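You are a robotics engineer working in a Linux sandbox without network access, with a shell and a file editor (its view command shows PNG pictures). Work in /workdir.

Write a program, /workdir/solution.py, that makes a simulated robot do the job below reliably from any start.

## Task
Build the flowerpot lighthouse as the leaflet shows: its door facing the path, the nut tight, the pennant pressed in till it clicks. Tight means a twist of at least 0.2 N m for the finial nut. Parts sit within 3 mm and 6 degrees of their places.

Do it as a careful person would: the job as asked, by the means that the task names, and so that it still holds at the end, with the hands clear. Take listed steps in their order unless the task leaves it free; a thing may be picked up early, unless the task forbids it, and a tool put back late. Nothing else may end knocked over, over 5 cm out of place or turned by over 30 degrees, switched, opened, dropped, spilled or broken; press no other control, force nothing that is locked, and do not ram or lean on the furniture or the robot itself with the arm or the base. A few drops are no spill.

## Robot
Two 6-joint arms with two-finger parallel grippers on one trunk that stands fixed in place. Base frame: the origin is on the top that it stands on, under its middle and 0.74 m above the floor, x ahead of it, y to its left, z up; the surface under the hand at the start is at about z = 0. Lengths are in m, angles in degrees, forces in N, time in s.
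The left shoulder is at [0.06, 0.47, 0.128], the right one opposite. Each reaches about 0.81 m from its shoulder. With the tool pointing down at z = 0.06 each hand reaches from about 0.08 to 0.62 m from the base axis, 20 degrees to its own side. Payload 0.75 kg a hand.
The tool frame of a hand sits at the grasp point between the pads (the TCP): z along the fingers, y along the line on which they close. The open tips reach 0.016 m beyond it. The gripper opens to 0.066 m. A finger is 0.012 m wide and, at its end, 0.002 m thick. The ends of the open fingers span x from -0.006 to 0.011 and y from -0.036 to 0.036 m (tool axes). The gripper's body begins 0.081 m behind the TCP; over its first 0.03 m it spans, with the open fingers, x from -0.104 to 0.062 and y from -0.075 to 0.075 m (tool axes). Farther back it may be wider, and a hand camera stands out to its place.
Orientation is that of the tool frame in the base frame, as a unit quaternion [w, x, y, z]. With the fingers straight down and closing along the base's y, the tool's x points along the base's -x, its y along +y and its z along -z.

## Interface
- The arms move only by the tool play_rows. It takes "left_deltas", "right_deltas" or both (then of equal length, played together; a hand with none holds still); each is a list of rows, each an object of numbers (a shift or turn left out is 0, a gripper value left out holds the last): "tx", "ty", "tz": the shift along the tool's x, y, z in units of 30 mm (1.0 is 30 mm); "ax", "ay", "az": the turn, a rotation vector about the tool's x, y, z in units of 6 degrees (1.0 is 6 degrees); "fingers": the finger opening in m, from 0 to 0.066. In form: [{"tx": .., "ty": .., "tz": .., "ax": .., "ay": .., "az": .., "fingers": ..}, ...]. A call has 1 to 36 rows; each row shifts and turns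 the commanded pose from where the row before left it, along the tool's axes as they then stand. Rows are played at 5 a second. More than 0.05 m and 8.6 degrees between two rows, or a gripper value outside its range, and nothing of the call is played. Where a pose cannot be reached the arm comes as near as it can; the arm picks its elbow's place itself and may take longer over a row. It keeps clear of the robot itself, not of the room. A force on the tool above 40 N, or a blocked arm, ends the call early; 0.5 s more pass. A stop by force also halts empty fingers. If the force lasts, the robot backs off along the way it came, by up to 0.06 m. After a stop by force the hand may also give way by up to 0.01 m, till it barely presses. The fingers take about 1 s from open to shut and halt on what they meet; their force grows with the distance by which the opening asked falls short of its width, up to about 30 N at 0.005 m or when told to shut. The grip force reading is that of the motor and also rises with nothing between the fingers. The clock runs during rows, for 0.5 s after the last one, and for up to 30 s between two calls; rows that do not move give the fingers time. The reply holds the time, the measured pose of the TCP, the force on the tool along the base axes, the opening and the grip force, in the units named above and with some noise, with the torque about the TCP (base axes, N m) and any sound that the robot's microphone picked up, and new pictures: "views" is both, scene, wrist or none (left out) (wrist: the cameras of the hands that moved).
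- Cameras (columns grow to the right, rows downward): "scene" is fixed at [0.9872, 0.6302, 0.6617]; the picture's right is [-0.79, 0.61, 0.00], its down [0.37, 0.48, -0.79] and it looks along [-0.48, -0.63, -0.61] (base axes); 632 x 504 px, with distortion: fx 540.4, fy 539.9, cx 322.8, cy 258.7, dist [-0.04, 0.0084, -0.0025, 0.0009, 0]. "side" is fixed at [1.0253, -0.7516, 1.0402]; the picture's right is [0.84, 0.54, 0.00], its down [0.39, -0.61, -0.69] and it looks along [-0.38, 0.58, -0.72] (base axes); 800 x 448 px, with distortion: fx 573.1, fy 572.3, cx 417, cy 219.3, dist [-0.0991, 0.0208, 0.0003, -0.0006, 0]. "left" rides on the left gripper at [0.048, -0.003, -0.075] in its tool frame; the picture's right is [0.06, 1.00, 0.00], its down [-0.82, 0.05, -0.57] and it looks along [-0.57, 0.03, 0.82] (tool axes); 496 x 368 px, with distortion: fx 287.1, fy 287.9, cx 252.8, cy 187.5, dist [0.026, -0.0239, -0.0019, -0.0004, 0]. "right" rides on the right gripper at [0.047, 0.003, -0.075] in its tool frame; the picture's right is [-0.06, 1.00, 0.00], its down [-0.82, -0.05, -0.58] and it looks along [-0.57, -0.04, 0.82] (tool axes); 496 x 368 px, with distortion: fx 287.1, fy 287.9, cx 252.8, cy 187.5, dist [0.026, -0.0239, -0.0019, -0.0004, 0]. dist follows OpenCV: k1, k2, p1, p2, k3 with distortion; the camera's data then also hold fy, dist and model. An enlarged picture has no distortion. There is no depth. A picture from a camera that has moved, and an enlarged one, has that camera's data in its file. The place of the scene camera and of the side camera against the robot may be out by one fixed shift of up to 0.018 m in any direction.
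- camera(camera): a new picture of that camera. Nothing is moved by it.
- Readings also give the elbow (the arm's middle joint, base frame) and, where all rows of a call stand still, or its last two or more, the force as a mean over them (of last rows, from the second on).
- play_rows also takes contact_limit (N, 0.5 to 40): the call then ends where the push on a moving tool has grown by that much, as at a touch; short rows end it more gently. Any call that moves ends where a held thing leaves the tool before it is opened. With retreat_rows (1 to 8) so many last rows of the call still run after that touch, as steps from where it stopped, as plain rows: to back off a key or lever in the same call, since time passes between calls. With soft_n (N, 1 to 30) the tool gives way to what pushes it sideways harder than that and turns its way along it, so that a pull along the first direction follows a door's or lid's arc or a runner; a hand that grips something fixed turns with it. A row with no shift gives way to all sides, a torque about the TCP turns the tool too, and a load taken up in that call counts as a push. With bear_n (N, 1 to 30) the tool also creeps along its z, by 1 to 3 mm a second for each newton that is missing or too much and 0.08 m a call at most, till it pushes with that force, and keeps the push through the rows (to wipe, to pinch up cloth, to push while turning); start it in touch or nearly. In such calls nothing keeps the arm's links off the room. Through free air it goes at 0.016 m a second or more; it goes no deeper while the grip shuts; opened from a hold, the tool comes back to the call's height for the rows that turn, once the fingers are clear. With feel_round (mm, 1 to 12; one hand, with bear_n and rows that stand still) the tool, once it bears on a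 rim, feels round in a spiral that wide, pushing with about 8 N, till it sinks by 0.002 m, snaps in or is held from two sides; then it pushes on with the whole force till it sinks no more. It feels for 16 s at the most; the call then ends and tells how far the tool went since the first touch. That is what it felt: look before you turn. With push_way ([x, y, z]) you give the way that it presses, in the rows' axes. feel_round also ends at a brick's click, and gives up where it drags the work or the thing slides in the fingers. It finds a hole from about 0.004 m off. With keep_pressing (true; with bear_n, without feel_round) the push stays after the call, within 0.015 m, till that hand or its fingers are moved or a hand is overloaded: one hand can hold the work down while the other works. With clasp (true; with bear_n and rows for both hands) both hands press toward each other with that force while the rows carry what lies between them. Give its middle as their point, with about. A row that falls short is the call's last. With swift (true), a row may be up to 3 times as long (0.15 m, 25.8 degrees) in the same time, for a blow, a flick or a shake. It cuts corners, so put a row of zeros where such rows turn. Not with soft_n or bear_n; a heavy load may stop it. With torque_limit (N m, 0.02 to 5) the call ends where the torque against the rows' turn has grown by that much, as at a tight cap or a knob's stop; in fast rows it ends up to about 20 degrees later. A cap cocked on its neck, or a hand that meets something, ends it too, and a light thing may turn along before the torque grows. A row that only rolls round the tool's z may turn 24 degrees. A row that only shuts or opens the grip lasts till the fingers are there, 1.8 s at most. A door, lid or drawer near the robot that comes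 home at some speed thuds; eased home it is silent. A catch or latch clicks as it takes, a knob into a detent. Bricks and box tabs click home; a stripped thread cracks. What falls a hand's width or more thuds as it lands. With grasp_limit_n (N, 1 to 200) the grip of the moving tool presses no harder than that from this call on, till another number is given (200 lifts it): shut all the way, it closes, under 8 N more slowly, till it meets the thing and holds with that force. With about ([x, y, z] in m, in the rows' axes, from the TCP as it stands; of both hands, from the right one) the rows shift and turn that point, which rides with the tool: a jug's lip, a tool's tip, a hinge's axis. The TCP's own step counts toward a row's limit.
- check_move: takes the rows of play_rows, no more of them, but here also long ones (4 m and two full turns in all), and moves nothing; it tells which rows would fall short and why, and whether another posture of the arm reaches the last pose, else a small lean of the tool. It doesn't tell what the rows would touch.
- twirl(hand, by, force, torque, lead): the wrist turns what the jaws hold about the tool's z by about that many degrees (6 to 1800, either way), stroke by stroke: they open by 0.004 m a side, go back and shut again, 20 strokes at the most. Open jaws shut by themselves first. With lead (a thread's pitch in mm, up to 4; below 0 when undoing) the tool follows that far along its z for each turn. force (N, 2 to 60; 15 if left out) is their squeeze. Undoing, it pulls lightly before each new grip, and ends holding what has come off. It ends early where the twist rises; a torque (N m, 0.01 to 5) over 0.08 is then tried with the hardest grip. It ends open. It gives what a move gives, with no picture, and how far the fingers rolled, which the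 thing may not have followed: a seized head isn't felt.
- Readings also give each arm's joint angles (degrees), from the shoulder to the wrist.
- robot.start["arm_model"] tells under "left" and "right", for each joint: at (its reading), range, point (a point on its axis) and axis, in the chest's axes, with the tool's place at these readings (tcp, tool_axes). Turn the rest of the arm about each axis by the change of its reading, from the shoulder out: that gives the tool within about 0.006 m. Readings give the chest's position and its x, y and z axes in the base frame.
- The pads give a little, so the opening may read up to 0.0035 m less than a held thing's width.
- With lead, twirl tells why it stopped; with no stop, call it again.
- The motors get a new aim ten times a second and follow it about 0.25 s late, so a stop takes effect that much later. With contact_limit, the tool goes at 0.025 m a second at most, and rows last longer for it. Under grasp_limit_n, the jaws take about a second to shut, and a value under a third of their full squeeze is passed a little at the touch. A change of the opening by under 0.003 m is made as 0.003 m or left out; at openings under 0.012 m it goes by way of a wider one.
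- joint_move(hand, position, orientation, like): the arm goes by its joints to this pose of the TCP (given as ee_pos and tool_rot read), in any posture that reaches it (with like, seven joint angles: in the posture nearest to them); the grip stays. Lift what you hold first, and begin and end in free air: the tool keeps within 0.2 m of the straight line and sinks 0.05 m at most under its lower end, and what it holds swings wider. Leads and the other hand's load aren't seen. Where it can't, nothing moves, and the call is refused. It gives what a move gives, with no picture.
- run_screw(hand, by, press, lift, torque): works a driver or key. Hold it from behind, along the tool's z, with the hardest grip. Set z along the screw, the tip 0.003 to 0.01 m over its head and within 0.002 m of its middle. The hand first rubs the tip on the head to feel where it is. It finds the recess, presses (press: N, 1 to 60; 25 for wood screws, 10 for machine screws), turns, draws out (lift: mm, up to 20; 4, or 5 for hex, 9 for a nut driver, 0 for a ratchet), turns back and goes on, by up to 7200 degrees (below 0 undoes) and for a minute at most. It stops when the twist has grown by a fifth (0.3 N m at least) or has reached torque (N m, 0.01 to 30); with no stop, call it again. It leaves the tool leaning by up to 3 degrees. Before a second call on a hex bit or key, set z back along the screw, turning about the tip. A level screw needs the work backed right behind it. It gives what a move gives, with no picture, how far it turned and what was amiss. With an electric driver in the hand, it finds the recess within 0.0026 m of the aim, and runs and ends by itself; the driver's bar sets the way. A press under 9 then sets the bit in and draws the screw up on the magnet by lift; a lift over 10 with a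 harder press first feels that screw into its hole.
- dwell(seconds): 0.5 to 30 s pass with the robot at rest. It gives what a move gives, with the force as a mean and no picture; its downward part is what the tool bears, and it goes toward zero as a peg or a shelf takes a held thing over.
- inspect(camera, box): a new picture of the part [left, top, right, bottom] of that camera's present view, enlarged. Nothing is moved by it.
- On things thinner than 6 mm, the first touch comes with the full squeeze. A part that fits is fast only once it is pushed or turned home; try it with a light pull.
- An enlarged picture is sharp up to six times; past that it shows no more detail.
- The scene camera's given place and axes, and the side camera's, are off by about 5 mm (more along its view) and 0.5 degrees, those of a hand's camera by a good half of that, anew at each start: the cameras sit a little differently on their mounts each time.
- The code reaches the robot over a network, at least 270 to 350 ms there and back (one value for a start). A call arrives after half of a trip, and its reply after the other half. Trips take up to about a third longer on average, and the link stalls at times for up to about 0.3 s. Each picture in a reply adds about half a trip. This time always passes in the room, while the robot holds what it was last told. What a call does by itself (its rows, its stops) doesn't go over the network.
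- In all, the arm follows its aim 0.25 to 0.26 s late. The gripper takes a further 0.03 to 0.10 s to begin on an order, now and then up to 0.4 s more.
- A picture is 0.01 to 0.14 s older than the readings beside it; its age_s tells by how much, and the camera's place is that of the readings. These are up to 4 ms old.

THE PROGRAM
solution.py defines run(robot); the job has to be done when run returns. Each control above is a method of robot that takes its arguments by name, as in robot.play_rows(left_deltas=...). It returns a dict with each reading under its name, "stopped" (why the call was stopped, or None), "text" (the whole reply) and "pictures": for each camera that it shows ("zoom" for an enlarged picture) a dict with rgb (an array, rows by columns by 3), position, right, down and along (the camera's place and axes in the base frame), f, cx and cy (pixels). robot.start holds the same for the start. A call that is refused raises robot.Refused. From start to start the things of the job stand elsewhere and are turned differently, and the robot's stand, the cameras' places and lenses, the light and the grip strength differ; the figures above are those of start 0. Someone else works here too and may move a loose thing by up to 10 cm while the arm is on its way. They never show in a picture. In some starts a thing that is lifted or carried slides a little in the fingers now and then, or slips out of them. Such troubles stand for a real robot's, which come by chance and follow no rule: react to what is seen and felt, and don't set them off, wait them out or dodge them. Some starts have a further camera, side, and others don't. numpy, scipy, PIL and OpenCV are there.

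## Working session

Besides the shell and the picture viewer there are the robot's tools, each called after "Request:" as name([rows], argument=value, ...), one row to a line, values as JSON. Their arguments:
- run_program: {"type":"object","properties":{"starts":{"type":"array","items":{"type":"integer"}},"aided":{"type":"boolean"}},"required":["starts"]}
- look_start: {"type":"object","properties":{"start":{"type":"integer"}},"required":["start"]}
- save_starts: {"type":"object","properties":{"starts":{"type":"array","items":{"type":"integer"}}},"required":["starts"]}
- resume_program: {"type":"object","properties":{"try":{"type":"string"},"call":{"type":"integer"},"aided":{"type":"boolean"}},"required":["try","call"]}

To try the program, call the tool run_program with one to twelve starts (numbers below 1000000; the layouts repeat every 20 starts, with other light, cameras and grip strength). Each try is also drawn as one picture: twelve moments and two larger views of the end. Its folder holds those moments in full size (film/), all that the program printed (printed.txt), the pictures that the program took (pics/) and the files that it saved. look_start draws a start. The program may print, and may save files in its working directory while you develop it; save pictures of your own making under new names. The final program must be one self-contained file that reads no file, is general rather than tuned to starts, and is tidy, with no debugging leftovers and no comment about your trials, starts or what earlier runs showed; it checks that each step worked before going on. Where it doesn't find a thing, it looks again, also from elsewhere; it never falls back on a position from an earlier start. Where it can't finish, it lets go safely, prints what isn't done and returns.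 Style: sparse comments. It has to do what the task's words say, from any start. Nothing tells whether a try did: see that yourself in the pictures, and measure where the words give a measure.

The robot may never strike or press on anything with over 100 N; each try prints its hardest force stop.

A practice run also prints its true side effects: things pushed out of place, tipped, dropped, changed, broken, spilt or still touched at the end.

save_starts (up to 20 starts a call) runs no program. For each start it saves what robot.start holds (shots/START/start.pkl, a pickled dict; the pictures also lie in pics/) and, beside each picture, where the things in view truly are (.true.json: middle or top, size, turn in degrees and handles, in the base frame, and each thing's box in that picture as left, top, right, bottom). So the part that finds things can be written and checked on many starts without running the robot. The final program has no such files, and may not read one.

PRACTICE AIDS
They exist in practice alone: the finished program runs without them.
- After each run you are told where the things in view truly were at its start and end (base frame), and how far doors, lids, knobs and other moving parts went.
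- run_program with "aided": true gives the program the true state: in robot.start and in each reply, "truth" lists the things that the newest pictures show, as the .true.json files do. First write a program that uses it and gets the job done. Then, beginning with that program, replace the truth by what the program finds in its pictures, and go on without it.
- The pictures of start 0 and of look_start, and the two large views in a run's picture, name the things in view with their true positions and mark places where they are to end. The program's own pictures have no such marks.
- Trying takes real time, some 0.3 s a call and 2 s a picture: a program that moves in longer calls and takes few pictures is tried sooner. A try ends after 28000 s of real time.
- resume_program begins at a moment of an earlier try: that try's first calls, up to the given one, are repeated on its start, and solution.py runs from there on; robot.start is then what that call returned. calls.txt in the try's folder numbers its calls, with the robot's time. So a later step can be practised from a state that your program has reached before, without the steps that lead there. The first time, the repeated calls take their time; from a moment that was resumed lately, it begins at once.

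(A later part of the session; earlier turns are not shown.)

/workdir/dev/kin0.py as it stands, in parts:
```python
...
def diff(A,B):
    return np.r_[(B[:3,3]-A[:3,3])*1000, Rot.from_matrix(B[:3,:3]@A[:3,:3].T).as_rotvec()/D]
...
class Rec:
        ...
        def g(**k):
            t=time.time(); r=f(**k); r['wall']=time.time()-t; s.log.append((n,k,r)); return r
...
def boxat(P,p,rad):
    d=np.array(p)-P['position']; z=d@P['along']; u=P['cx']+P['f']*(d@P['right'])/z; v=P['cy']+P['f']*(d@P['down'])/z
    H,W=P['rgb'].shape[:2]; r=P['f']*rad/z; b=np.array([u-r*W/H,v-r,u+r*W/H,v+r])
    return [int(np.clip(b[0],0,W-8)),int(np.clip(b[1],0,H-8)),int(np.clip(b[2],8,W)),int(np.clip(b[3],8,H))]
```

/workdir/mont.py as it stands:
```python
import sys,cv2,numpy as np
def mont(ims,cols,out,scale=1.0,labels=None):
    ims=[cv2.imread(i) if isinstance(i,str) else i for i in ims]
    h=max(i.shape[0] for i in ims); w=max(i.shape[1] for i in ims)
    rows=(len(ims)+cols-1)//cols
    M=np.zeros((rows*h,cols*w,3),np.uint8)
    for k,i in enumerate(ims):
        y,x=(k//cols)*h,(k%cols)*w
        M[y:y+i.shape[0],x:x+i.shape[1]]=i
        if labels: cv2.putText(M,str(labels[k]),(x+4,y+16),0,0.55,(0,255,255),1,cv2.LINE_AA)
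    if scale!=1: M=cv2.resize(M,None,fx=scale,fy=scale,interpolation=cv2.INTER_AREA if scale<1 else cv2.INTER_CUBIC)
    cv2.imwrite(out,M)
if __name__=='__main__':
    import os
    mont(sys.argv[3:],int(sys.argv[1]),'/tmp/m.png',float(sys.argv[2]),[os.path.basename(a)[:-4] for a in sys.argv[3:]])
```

View /tmp/m.png

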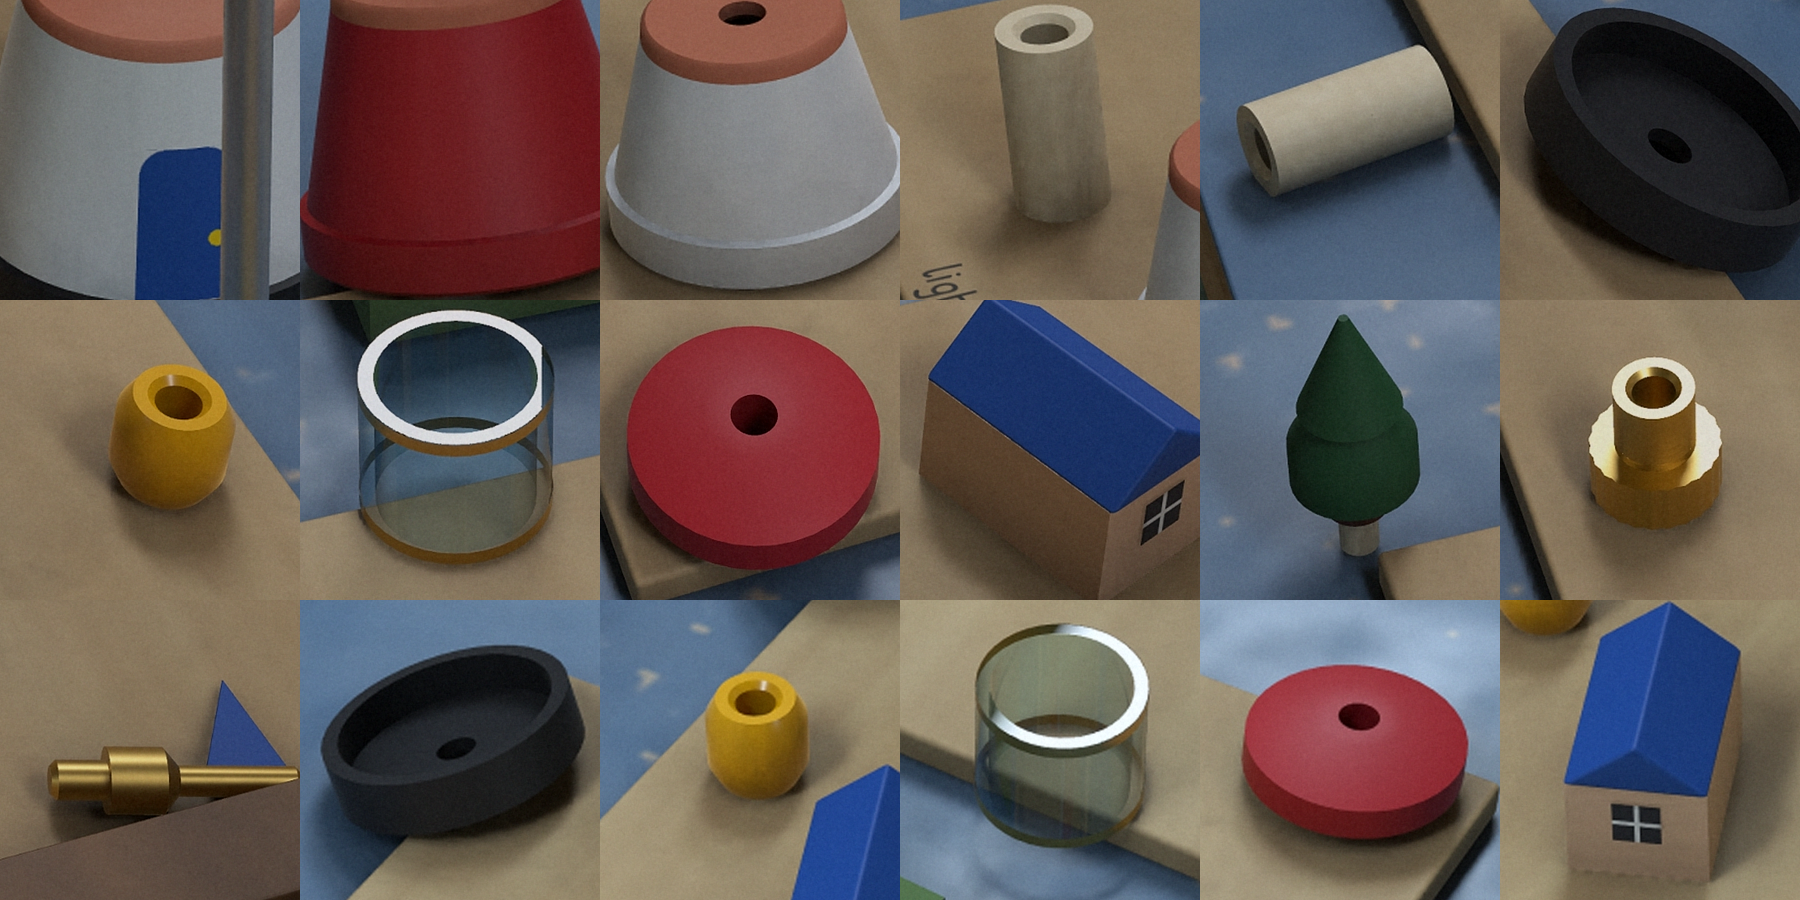

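View /tmp/m2.png

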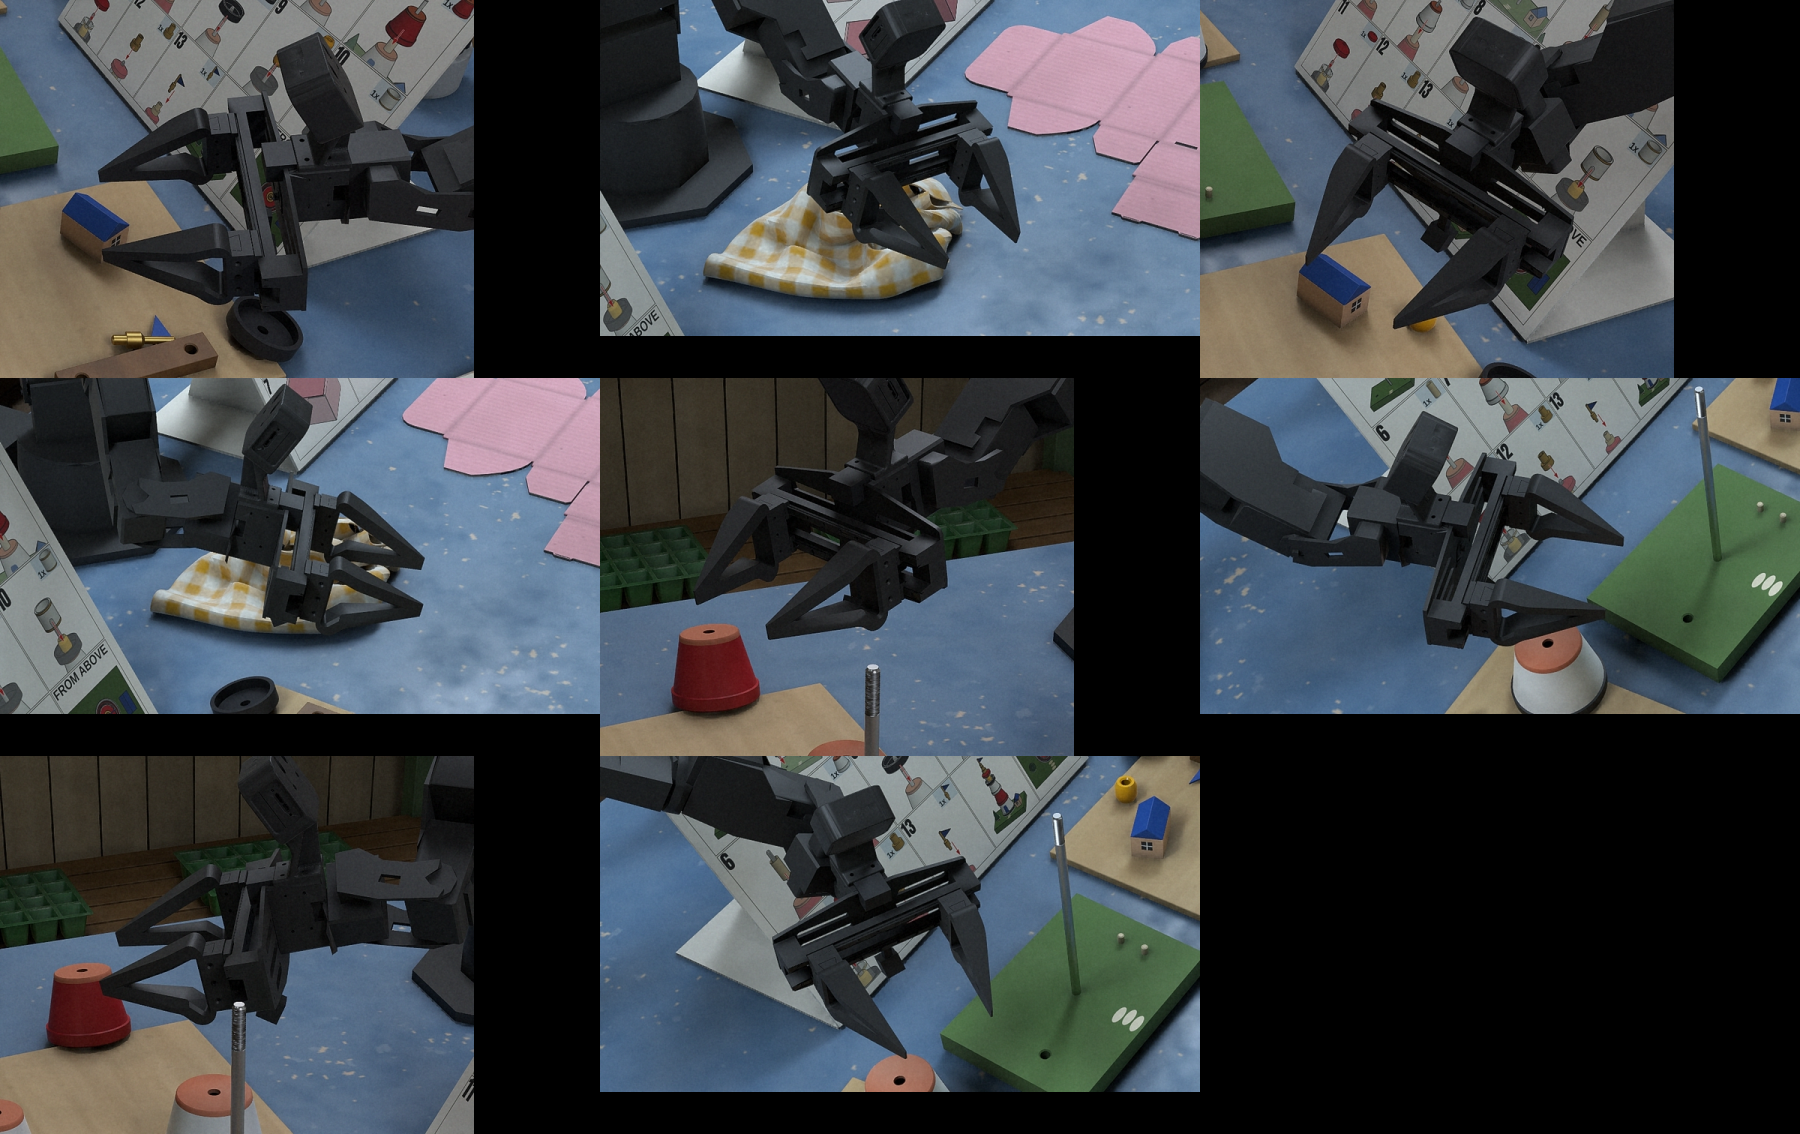

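View /tmp/m3.png

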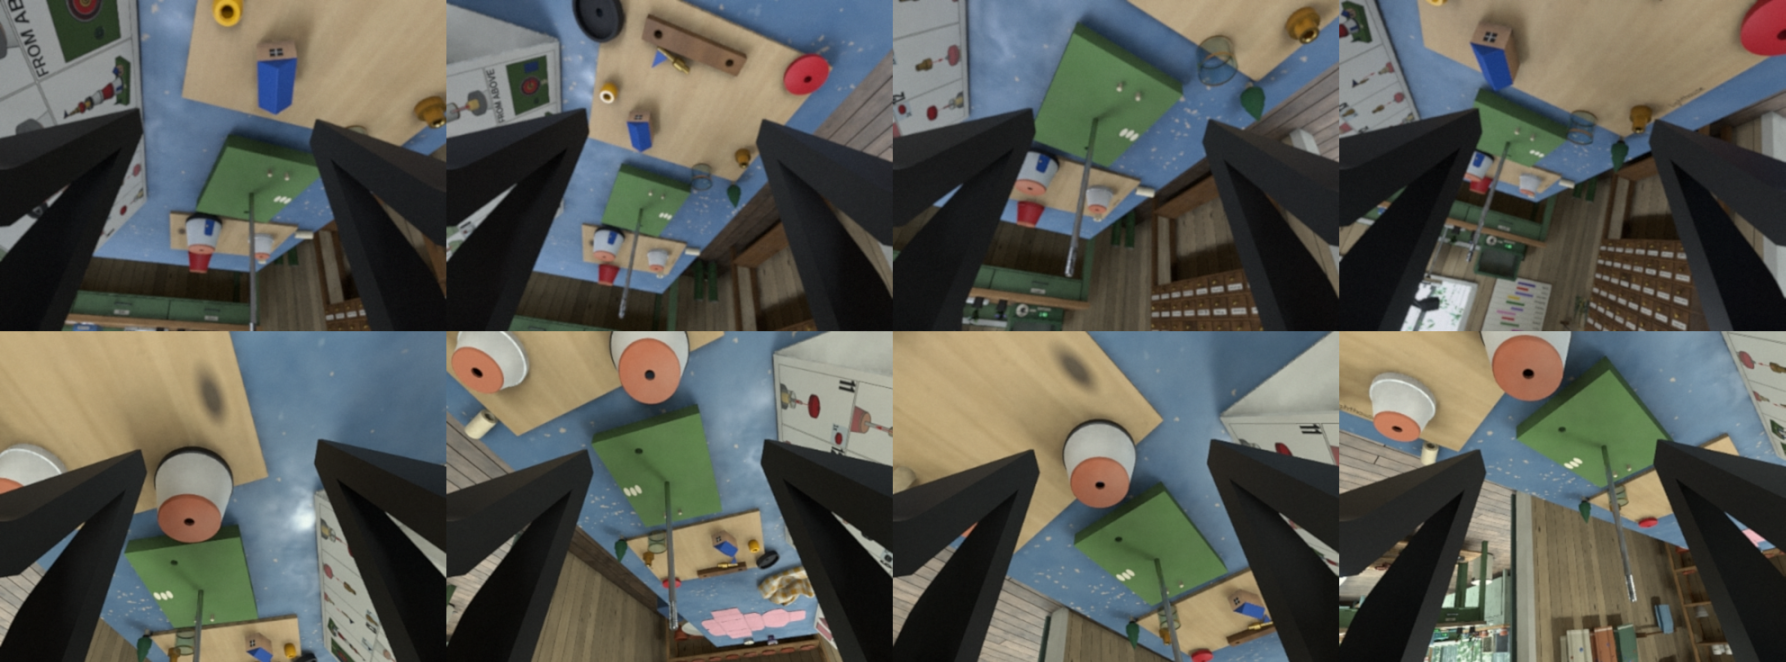

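```bash
cd /workdir
mkdir -p src; cat > src/a_geom.py <<'E'
"""Builds the flowerpot lighthouse with two leaning hands, guided by shape models fitted to the pictures."""
import itertools

import cv2
import numpy as np
from scipy.spatial import ConvexHull
from scipy.spatial.transform import Rotation

cv2.setNumThreads(1)
MM, DEG = 1e-3, np.pi / 180
UP = np.array([0.0, 0.0, 1.0])
RNG = np.random.default_rng(0)
norm, inv = np.linalg.norm, np.linalg.inv


class Trouble(Exception):
    """A step did not work out."""


# ---------------------------------------------------------------- poses

def rx(a):
    c, s = np.cos(a), np.sin(a)
    return np.array([[1, 0, 0], [0, c, -s], [0, s, c]])


def ry(a):
    c, s = np.cos(a), np.sin(a)
    return np.array([[c, 0, s], [0, 1, 0], [-s, 0, c]])


def rz(a):
    c, s = np.cos(a), np.sin(a)
    return np.array([[c, -s, 0], [s, c, 0], [0, 0, 1]])


def pose(R=None, p=(0, 0, 0)):
    M = np.eye(4)
    if R is not None:
        M[:3, :3] = R
    M[:3, 3] = p
    return M


def rot(v):
    return cv2.Rodrigues(np.asarray(v, float))[0]


def rotvec(R):
    return Rotation.from_matrix(R).as_rotvec()


def unit(v):
    return v / (norm(v, axis=-1, keepdims=True) + 1e-12)


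def wrap(a):
    return (a + np.pi) % (2 * np.pi) - np.pi


def carry(M, points):
    return points @ M[:3, :3].T + M[:3, 3]


def shifted(M, d):
    return pose(M[:3, :3], M[:3, 3] + d)


def nudged(M, d):
    """M shifted by d[:3] and turned about its own origin by d[3:], both in base axes."""
    return pose(rot(d[3:]) @ M[:3, :3], M[:3, 3] + d[:3])


def gap(A, B):
    """The nudge that takes A to B."""
    return np.r_[B[:3, 3] - A[:3, 3], rotvec(B[:3, :3] @ A[:3, :3].T)]


def turned_about(M, R, point):
    return pose(R @ M[:3, :3], point + R @ (M[:3, 3] - point))


def swing(a, b):
    """The shortest rotation that takes direction a to direction b."""
    axis = np.cross(a, b)
    if norm(axis) < 1e-9 and a @ b < 0:
        axis = np.cross(a, [0.6, 0.8, 0.01]) * 1e-6
    return rot(unit(axis) * np.arctan2(norm(axis), a @ b))


def tilt_of(M):
    return np.arccos(np.clip(M[2, 2], -1, 1))


def yaw_of(M):
    R = swing(M[:3, 2], UP) @ M[:3, :3]
    return np.arctan2(R[1, 0], R[0, 0])


def spread(shift, turn):
    """Standard deviations of a nudge, from mm and degrees."""
    return np.r_[np.ones(3) * shift * MM, np.ones(3) * turn * DEG]


# ---------------------------------------------------------------- shapes

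class Lathe:
    """A solid of revolution; rows of (radius, height, paint up to the next row) in mm run anticlockwise."""
    CELL, RIM = 0.25 * MM, 3 * MM

    def __init__(self, rows, at=(0, 0, 0)):
        self.rz = np.array([r[:2] for r in rows], float) * MM
        self.paint = [r[2] for r in rows]
        self.at = np.array(at, float) * MM
        self.step = np.roll(self.rz, -1, 0) - self.rz
        self.normal = unit(self.step[:, ::-1] * [1, -1])
        self.real = self.rz[:, 0] + np.roll(self.rz[:, 0], -1) > 0
        bend = np.sum(self.normal * np.roll(self.normal, 1, 0), 1)
        self.crease = (bend < np.cos(38 * DEG)) | (np.array(self.paint) != np.roll(self.paint, 1))
        self.low = np.array([0, self.rz[:, 1].min() - self.RIM])
        self.field = None
        r = self.rz[:, 0].max()
        self.box = self.at + [[-r, -r, self.rz[:, 1].min()], [r, r, self.rz[:, 1].max()]]

    def distance(self, points):
        if self.field is None:
            size = np.ceil((self.rz.max(0) + self.RIM - self.low) / self.CELL).astype(int) + 1
            grid = self.low + np.stack(np.indices(size), -1) * self.CELL
            near, inside = np.full(size, 1.0), np.zeros(size, bool)
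            for a, d in zip(self.rz[self.real], self.step[self.real]):
                t = np.clip((grid - a) @ d / (d @ d), 0, 1)
                near = np.minimum(near, norm(grid - a - t[..., None] * d, axis=-1))
                if d[1]:
                    t = (grid[..., 1] + 1e-7 - a[1]) / d[1]
                    inside ^= (t >= 0) & (t < 1) & (a[0] + t * d[0] > grid[..., 0])
            self.field = np.where(inside, -near, near).astype(np.float32)
        p = points - self.at
        i = np.hypot(p[..., 0], p[..., 1]) / self.CELL
        j = (p[..., 2] - self.low[1]) / self.CELL
        ic, jc = np.minimum(i, self.field.shape[0] - 1), np.clip(j, 0, self.field.shape[1] - 1)
        return self.field[(ic + 0.5).astype(int), (jc + 0.5).astype(int)] + np.hypot(i - ic, j - jc) * self.CELL

    def outline(self, eye, pitch):
        eye = eye - self.at
        reach, side = np.hypot(eye[0], eye[1]) + 1e-9, np.arctan2(eye[1], eye[0])
        points, tangents = [], []
        for k, (r, z) in enumerate(self.rz):
            if r > 0:
                n = int(np.clip(2 * np.pi * r / pitch, 10, 120))
                a = (np.arange(n) + 0.37 * k) * 2 * np.pi / n
                f0, f1 = (m[0] * (reach * np.cos(a - side) - r) + m[1] * (eye[2] - z) > 0
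                          for m in self.normal[[k - 1, k]])
                a = a[(f0 | f1) if self.crease[k] else (f0 != f1)]
                points.append(np.c_[r * np.cos(a), r * np.sin(a), 0 * a + z])
                tangents.append(np.c_[-np.sin(a), np.cos(a), 0 * a])
            (nr, nz), (dr, dz) = self.normal[k], self.step[k]
            if self.real[k] and nr > 0.05 and abs(c := (nr * r - nz * (eye[2] - z)) / (nr * reach)) < 1:
                n = int(np.hypot(dr, dz) / pitch + 0.6)
                t = (np.arange(n) + 0.5) / max(n, 1)
                for a in (side - np.arccos(c), side + np.arccos(c)):
                    points.append(np.c_[(r + t * dr) * np.cos(a), (r + t * dr) * np.sin(a), z + t * dz])
                    tangents.append(np.tile(unit(np.array([dr * np.cos(a), dr * np.sin(a), dz])), (n, 1)))
        return np.vstack(points) + self.at, np.vstack(tangents)

    def skin(self, pitch):
        for k in np.flatnonzero(self.real):
            n = int(norm(self.step[k]) / pitch + 1)
            for r, z in self.rz[k] + np.outer((np.arange(n) + 0.5) / n, self.step[k]):
                m = int(2 * np.pi * r / pitch + 3)
                a = (np.arange(m) + z / pitch * 0.4) * 2 * np.pi / m
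                out = np.c_[np.cos(a), np.sin(a), 0 * a]
                yield self.at + out * r + UP * z, out * self.normal[k, 0] + UP * self.normal[k, 1], self.paint[k]


class Block:
    """A convex solid, from its corners in mm."""

    def __init__(self, corners, paint):
        self.corners, self.paint = np.array(corners, float) * MM, paint
        hull = ConvexHull(self.corners)
        self.faces = [(self.corners[s], e[:3]) for s, e in zip(hull.simplices, hull.equations)]
        self.planes = np.unique(hull.equations.round(7), axis=0)
        edges = [(np.delete(s, k), hull.equations[[i, j], :3]) for i, s in enumerate(hull.simplices)
                 for k, j in enumerate(hull.neighbors[i]) if i < j]
        self.edges = [(self.corners[ends], n) for ends, n in edges if n[0] @ n[1] < 0.999]
        self.box = np.array([self.corners.min(0), self.corners.max(0)])

    def distance(self, points):
        return (points @ self.planes[:, :3].T + self.planes[:, 3]).max(-1)

    def outline(self, eye, pitch):
        points, tangents = [np.zeros((0, 3))], [np.zeros((0, 3))]
        for (a, b), normals in self.edges:
            front = normals @ (eye - a) > 0
            if front.sum() == 1 or front.all() and normals[0] @ normals[1] < 0.85:
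                n = int(norm(b - a) / pitch + 0.4)
                points.append(a + np.outer((np.arange(n) + 0.5) / max(n, 1), b - a))
                tangents.append(np.tile(unit(b - a), (n, 1)))
        return np.vstack(points), np.vstack(tangents)

    def skin(self, pitch):
        for (a, b, c), normal in self.faces:
            n = int(norm(np.cross(b - a, c - a)) / 2 / pitch ** 2 + 1)
            u = (0.5 + np.outer(np.arange(n) + 1, [0.7549, 0.5698])) % 1
            u[u.sum(1) > 1] = 1 - u[u.sum(1) > 1]
            yield a + u @ [b - a, c - a], np.tile(normal, (n, 1)), self.paint


class Mark:
    """A painted line on a surface, from its points in mm."""

    def __init__(self, points, normal):
        self.points, self.normal = np.array(points, float) * MM, np.array(normal, float)

    def outline(self, eye, pitch):
        steps = np.diff(self.points, axis=0)
        run = np.r_[0, np.cumsum(norm(steps, axis=1))]
        at = np.arange(pitch / 2, run[-1], pitch)
        if unit(eye - self.points[0]) @ self.normal < 0.25:
            at = at[:0]
        k = np.searchsorted(run, at) - 1
        return self.points[k] + unit(steps[k]) * (at - run[k])[:, None], unit(steps[k])


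class Shape:
    def __init__(self, *solids, marks=(), clear=False):
        self.solids, self.marks, self.clear = solids, tuple(marks), clear
        boxes = np.array([s.box for s in solids])
        self.box = np.array([boxes[:, 0].min(0), boxes[:, 1].max(0)])
        self.middle, self.size = self.box.mean(0), norm(self.box[1] - self.box[0]) / 2
        self.skins = {}

    def distance(self, points):
        return np.min([s.distance(points) for s in self.solids], 0)

    def outline(self, eye, pitch):
        return [np.vstack(x) for x in zip(*(s.outline(eye, pitch) for s in self.solids + self.marks))]

    def skin(self, pitch):
        """Points, normals and paints all over the surface."""
        if pitch not in self.skins:
            rows = [row for s in self.solids for row in s.skin(pitch)]
            points, normals = np.vstack([r[0] for r in rows]), np.vstack([r[1] for r in rows])
            paints = np.concatenate([[r[2]] * len(r[0]) for r in rows])
            bare = self.distance(points + normals * 0.5 * MM) > 0
            self.skins[pitch] = points[bare], normals[bare], paints[bare]
        return self.skins[pitch]

    def hides(self, points, eye, depth=0.3 * MM):
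        hidden = np.zeros(len(points), bool)
        ray = unit(eye - points) + 1e-12
        for solid in () if self.clear else self.solids:
            ends = (solid.box[:, None] + np.array([depth, -depth])[:, None, None] - points) / ray
            near = np.maximum(ends.min(0).max(1), 0.5 * MM)
            far = np.minimum(ends.max(0).min(1), norm(eye - points, axis=1))
            k = np.flatnonzero((far > near) & ~hidden)
            if len(k):
                t = near[k, None] + (far - near)[k, None] * np.linspace(0.01, 1, 24) ** 1.5
                hidden[k] = (solid.distance(points[k, None] + t[..., None] * ray[k, None]) < -depth).any(1)
        return hidden


def brick(xs, ys, zs, paint="black"):
    return Block(list(itertools.product(xs, ys, zs)), paint)


def oval(x, y, z, a, b):
    t = np.linspace(0, 2 * np.pi, 25)
    return Mark(np.c_[x + a * np.cos(t), y + b * np.sin(t), z + 0 * t], UP)
E
cat > src/c_vision.py <<'E'


# ---------------------------------------------------------------- fitting shapes to pictures

class Frame:
    """The pose of a camera or, with a shape, of a thing."""

    def __init__(self, at, shape=None, name=""):
        self.pose, self.shape, self.name = np.array(at), shape, name

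    @property
    def middle(self):
        return carry(self.pose, self.shape.middle) if self.shape else self.pose[:3, 3]

    def distance(self, points):
        return self.shape.distance((points - self.pose[:3, 3]) @ self.pose[:3, :3])


def camera_pose(picture):
    axes = np.c_[picture["right"], picture["down"], picture["along"]]
    return pose(Rotation.from_matrix(axes).as_matrix(), picture["position"])


class View:
    """An undistorted picture, its camera's frame and the things that are known to stand in the way."""

    def __init__(self, picture, camera, screens=()):
        self.camera, self.screens = camera, list(screens)
        self.f = np.array([picture["f"], picture.get("fy", picture["f"])])
        self.c = np.array([picture["cx"], picture["cy"]])
        self.rgb = np.ascontiguousarray(picture["rgb"])
        if picture.get("dist") is not None:
            K = np.array([[self.f[0], 0, self.c[0]], [0, self.f[1], self.c[1]], [0, 0, 1]])
            self.rgb = cv2.undistort(self.rgb, K, np.array(picture["dist"], float))
        self.size = np.array(self.rgb.shape[1::-1])
        self.cache = {}

    @property
    def eye(self):
        return self.camera.pose[:3, 3]

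    def local(self, points):
        return (points - self.eye) @ self.camera.pose[:3, :3]

    def project(self, points):
        p = self.local(points)
        return p[..., :2] / np.maximum(p[..., 2:], 1e-3) * self.f + self.c

    def ray(self, pixel):
        return unit(self.camera.pose[:3, :3] @ np.r_[(pixel - self.c) / self.f, 1])

    def on_level(self, pixel, z):
        ray = self.ray(pixel)
        return self.eye + ray * (z - self.eye[2]) / ray[2]

    def shows(self, points, margin=3):
        u = self.project(points)
        return ((u > margin) & (u < self.size - 1 - margin)).all(-1) & (self.local(points)[..., 2] > 0.02)

    def pixel(self, point):
        """The width of a pixel at that point."""
        return max(self.local(point)[2], 0.04) / self.f[0]

    def tone(self):
        """Log brightness and two colour differences, so that an edge counts alike in light and shade."""
        if "tone" not in self.cache:
            rgb = cv2.GaussianBlur(self.rgb.astype(np.float32), (0, 0), 0.8)
            mix = np.array([[0.3, 0.45, 0.25], [0.8, -0.8, 0], [0.35, 0.35, -0.7]], np.float32)
            self.cache["tone"] = cv2.transform(np.log(rgb + 0.25 * rgb.mean() + 5), mix)
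        return self.cache["tone"]

    def edge_maps(self, level):
        """Edge strength in eight directions, widened and shrunk by 2 ** level."""
        if level not in self.cache:
            if level == 0:
                gx, gy = (cv2.Sobel(self.tone(), cv2.CV_32F, *d, scale=1 / 8) for d in ((1, 0), (0, 1)))
                xx, xy, yy = (cv2.transform(a * b, np.ones((1, 3))) for a, b in ((gx, gx), (gx, gy), (gy, gy)))
                power = xx + yy + 1e-9
                strength = power / (power + self.faint() ** 2)
                c2, s2 = (xx - yy) / power, 2 * xy / power
                maps = [strength * np.maximum(c2 * np.float32(np.cos(a)) + s2 * np.float32(np.sin(a)), 0)
                        for a in np.arange(8) * np.pi / 4]
            else:
                maps = [cv2.pyrDown(cv2.dilate(m, np.ones((3, 3)))) for m in self.edge_maps(level - 1)]
            self.cache[level] = np.array(maps) if level else (np.array(maps) * 255).astype(np.uint8)
        return self.cache[level]

    def faint(self):
        """The step in tone per pixel that just stands out from the grain."""
        if "faint" not in self.cache:
            grain = np.median(norm(np.diff(self.tone()[::4], axis=1), axis=2))
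            self.cache["faint"] = float(0.012 + 2.5 * grain)
        return self.cache["faint"]

    def unhidden(self, points, things, own=None):
        keep = self.shows(points)
        for thing in list(things) + self.screens:
            k = np.flatnonzero(keep)
            ray, to = unit(points[k] - self.eye), thing.middle - self.eye
            k = k[to @ to - (ray @ to) ** 2 < thing.shape.size ** 2]
            if len(k):
                back = inv(thing.pose)
                depth = 0.3 * MM if thing is own else -0.2 * MM
                keep[k] = ~thing.shape.hides(carry(back, points[k]), carry(back, self.eye), depth)
        return keep

    def outline(self, thing, others=(), count=260):
        """Points on the visible edges of a thing, and the edges' normals in the picture."""
        pitch = max(3 * self.pixel(thing.middle), thing.shape.size * 16 / count)
        points, tangents = thing.shape.outline(carry(inv(thing.pose), self.eye), pitch)
        points, tangents = carry(thing.pose, points), tangents @ thing.pose[:3, :3].T
        keep = self.unhidden(points, [thing] + [o for o in others if o is not thing], thing)
        keep &= np.abs(np.sum(tangents * unit(points - self.eye), 1)) < 0.97
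        points, tangents = points[keep], tangents[keep]
        along = unit(self.project(points + tangents * 1e-4) - self.project(points))
        return points, along[:, ::-1] * [1, -1]

    def find_edges(self, points, normals, reach):
        """For each point the offset in pixels of the likeliest edge along its normal, and how clear that is."""
        steps = np.arange(-np.ceil(reach) - 2, np.ceil(reach) + 3)
        line = self.project(points)[:, None] + normals[:, None] * steps[:, None]
        across = normals[:, None, ::-1] * [1.3, -1.3]
        tone = sum(cv2.remap(self.tone(), (line + k * across).astype(np.float32), None, cv2.INTER_LINEAR,
                             borderMode=cv2.BORDER_REPLICATE) for k in (-1, 0, 1)) / 3
        slope = norm(tone[:, 2:] - tone[:, :-2], axis=2) / 2
        before, mid, after, steps = slope[:, :-2], slope[:, 1:-1], slope[:, 2:], steps[2:-2]
        clear = mid ** 2 / (mid ** 2 + self.faint() ** 2) * ((mid >= before) & (mid > after))
        best = np.arange(len(points)), np.argmax(clear * mid ** 0.25 * np.exp(-(steps / reach) ** 2), 1)
        fine = (after - before)[best] / (2 * (2 * mid - before - after)[best].clip(1e-6))
        return steps[best[1]] + fine.clip(-0.5, 0.5), clear[best]

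    def pull(self, points, normals):
        """How fast each point moves along its normal in the picture as it moves in space."""
        p = self.local(points)
        n = normals * self.f / p[:, 2:]
        return np.c_[n, -np.sum(n * p[:, :2], 1) / p[:, 2]] @ self.camera.pose[:3, :3].T


def fit(things, views, free, others=(), reaches=(6, 4, 3, 2), means=None):
    """Moves the free frames (frame: spread of its prior) till the things' edges lie on those in the views."""
    slot = {frame: slice(6 * k, 6 * k + 6) for k, frame in enumerate(free)}
    means = {frame: frame.pose for frame in free} | (means or {})
    prior = np.concatenate([1 / np.square(s) for s in free.values()])
    for reach in reaches:
        rows, offsets, weights = [np.zeros((0, len(prior)))], [[]], [[]]
        for view, thing in itertools.product(views, things):
            if thing not in slot and view.camera not in slot or not view.shows(
                    thing.middle, -thing.shape.size / view.pixel(thing.middle)):
                continue
            points, normals = view.outline(thing, [*things, *others])
            if len(points) < 6:
                continue
            offset, clear = view.find_edges(points, normals, reach)
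            pull, row = view.pull(points, normals), np.zeros((len(points), len(prior)))
            for frame, sign in ((thing, 1), (view.camera, -1)):
                if frame in slot:
                    row[:, slot[frame]] = sign * np.c_[pull, np.cross(points - frame.pose[:3, 3], pull)]
            noise = 0.5 + (0.15 * MM / view.pixel(thing.middle)) ** 2
            rows.append(row)
            offsets.append(offset)
            weights.append(clear / noise / (1 + len(points) / 60))
        J, offset, weight = np.vstack(rows), np.concatenate(offsets), np.concatenate(weights)
        home = np.concatenate([gap(frame.pose, means[frame]) for frame in free])
        step = np.zeros(len(prior))
        for scale in reach * np.array([1, 0.6, 0.4, 0.3]) + 0.3:
            w = weight / (1 + ((offset - J @ step) / scale) ** 2) ** 2
            H = J.T @ (J * w[:, None]) + np.diag(prior)
            step = np.linalg.solve(H, J.T @ (w * offset) + prior * home)
        for frame in free:
            frame.pose = nudged(frame.pose, step[slot[frame]])
    covariance = inv(H)
    return {frame: covariance[s, s] for frame, s in slot.items()}


def match(thing, views, others=()):
    """The share of a thing's visible edges that the views bear out, and how many points of them were in view."""
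    hits = [np.zeros(0)]
    for view in views:
        points, normals = view.outline(thing, others)
        if len(points):
            offset, clear = view.find_edges(points, normals, 3)
            hits.append(clear * np.exp(-(offset / (1.2 + 0.25 * MM / view.pixel(thing.middle))) ** 2))
    hits = np.concatenate(hits)
    return hits.sum() / (len(hits) + 10), len(hits)


def hunt(frame, things, views, sigma, others=(), tries=600):
    """A coarse random search for the pose of one frame, a thing's or a camera's."""
    centre, sets = frame.middle, []
    for view in views:
        found = [view.outline(t, [*things, *others], 120) for t in things]
        points, normals = (np.vstack(x) for x in zip(*found))
        if len(points) > 5:
            k = RNG.permutation(len(points))[:200]
            bins = np.round(np.arctan2(normals[k, 1], normals[k, 0]) * 8 / np.pi).astype(int) % 8
            pull = [view.pull(points[k], np.tile(axis, (len(k), 1))) for axis in np.eye(2)]
            J = np.array([np.c_[g, np.cross(points[k] - centre, g)] for g in pull]) * (1 if frame.shape else -1)
            sets.append((view, view.project(points[k]).T, (J * sigma).astype(np.float32), bins))
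    if not sets:
        return
    cloud = RNG.normal(size=(3 * tries, 6)).astype(np.float32)
    cloud[0], width = 0, 0.4
    while True:
        score, blur = -0.004 * np.sum(cloud ** 2, 1), 0
        for view, u, J, bins in sets:
            jitter = width * np.sqrt(np.mean(J ** 2) * 6)
            level, blur = int(np.clip(np.log2(jitter / 1.2), 0, 3)), max(blur, jitter)
            maps = view.edge_maps(level)
            x, y = (((u[a] + cloud @ J[a].T) / 2 ** level + 0.5).astype(int).clip(0, maps.shape[2 - a] - 1)
                    for a in (0, 1))
            score += maps[bins, y, x].sum(1) / (255 * sum(len(s[3]) for s in sets))
        best = cloud[np.argsort(-score)[:tries // 25]]
        if blur < 1.2:
            break
        width *= 0.6
        cloud = np.vstack([best, best[RNG.integers(len(best), size=tries)]
                           + (RNG.normal(size=(tries, 6)) * width).astype(np.float32)])
    step = best[0] * sigma
    frame.pose = shifted(turned_about(frame.pose, rot(step[3:]), centre), step[:3])
E
cat > /tmp/a.py <<'E'
import pickle,sys,cv2,numpy as np
sys.path.insert(0,'.')
from mont import mont
L=pickle.load(open('runs/005_start8/log.pkl','rb'))
Z=[r['pictures']['zoom'] for m,k,r in L if m=='inspect']
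tr={t['name']:t for t in L[0][2]['truth']}
# top view of base plate, in the base's own frame, from both cameras at z=.02
ims=[]
for P in(Z[0],Z[16]):
    b=tr['lighthouse base']; a=np.radians(b['yaw']); g=np.mgrid[-100:100:0.33,-130:130:0.33]/1000
    X=np.stack([b['centre'][0]+g[1]*np.cos(a)+g[0]*np.sin(a),b['centre'][1]+g[1]*np.sin(a)-g[0]*np.cos(a),0*g[0]+0.02],-1)-P['position']
    z=X@P['along']; im=cv2.remap(P['rgb'][:,:,::-1].copy(),(P['cx']+P['f']*(X@P['right'])/z).astype('f4'),(P['cy']+P['f']*(X@P['down'])/z).astype('f4'),cv2.INTER_CUBIC); ims.append(im)
mont(ims,2,'/tmp/m.png')
E
python3 /tmp/a.py
```

```text
(no output)
```

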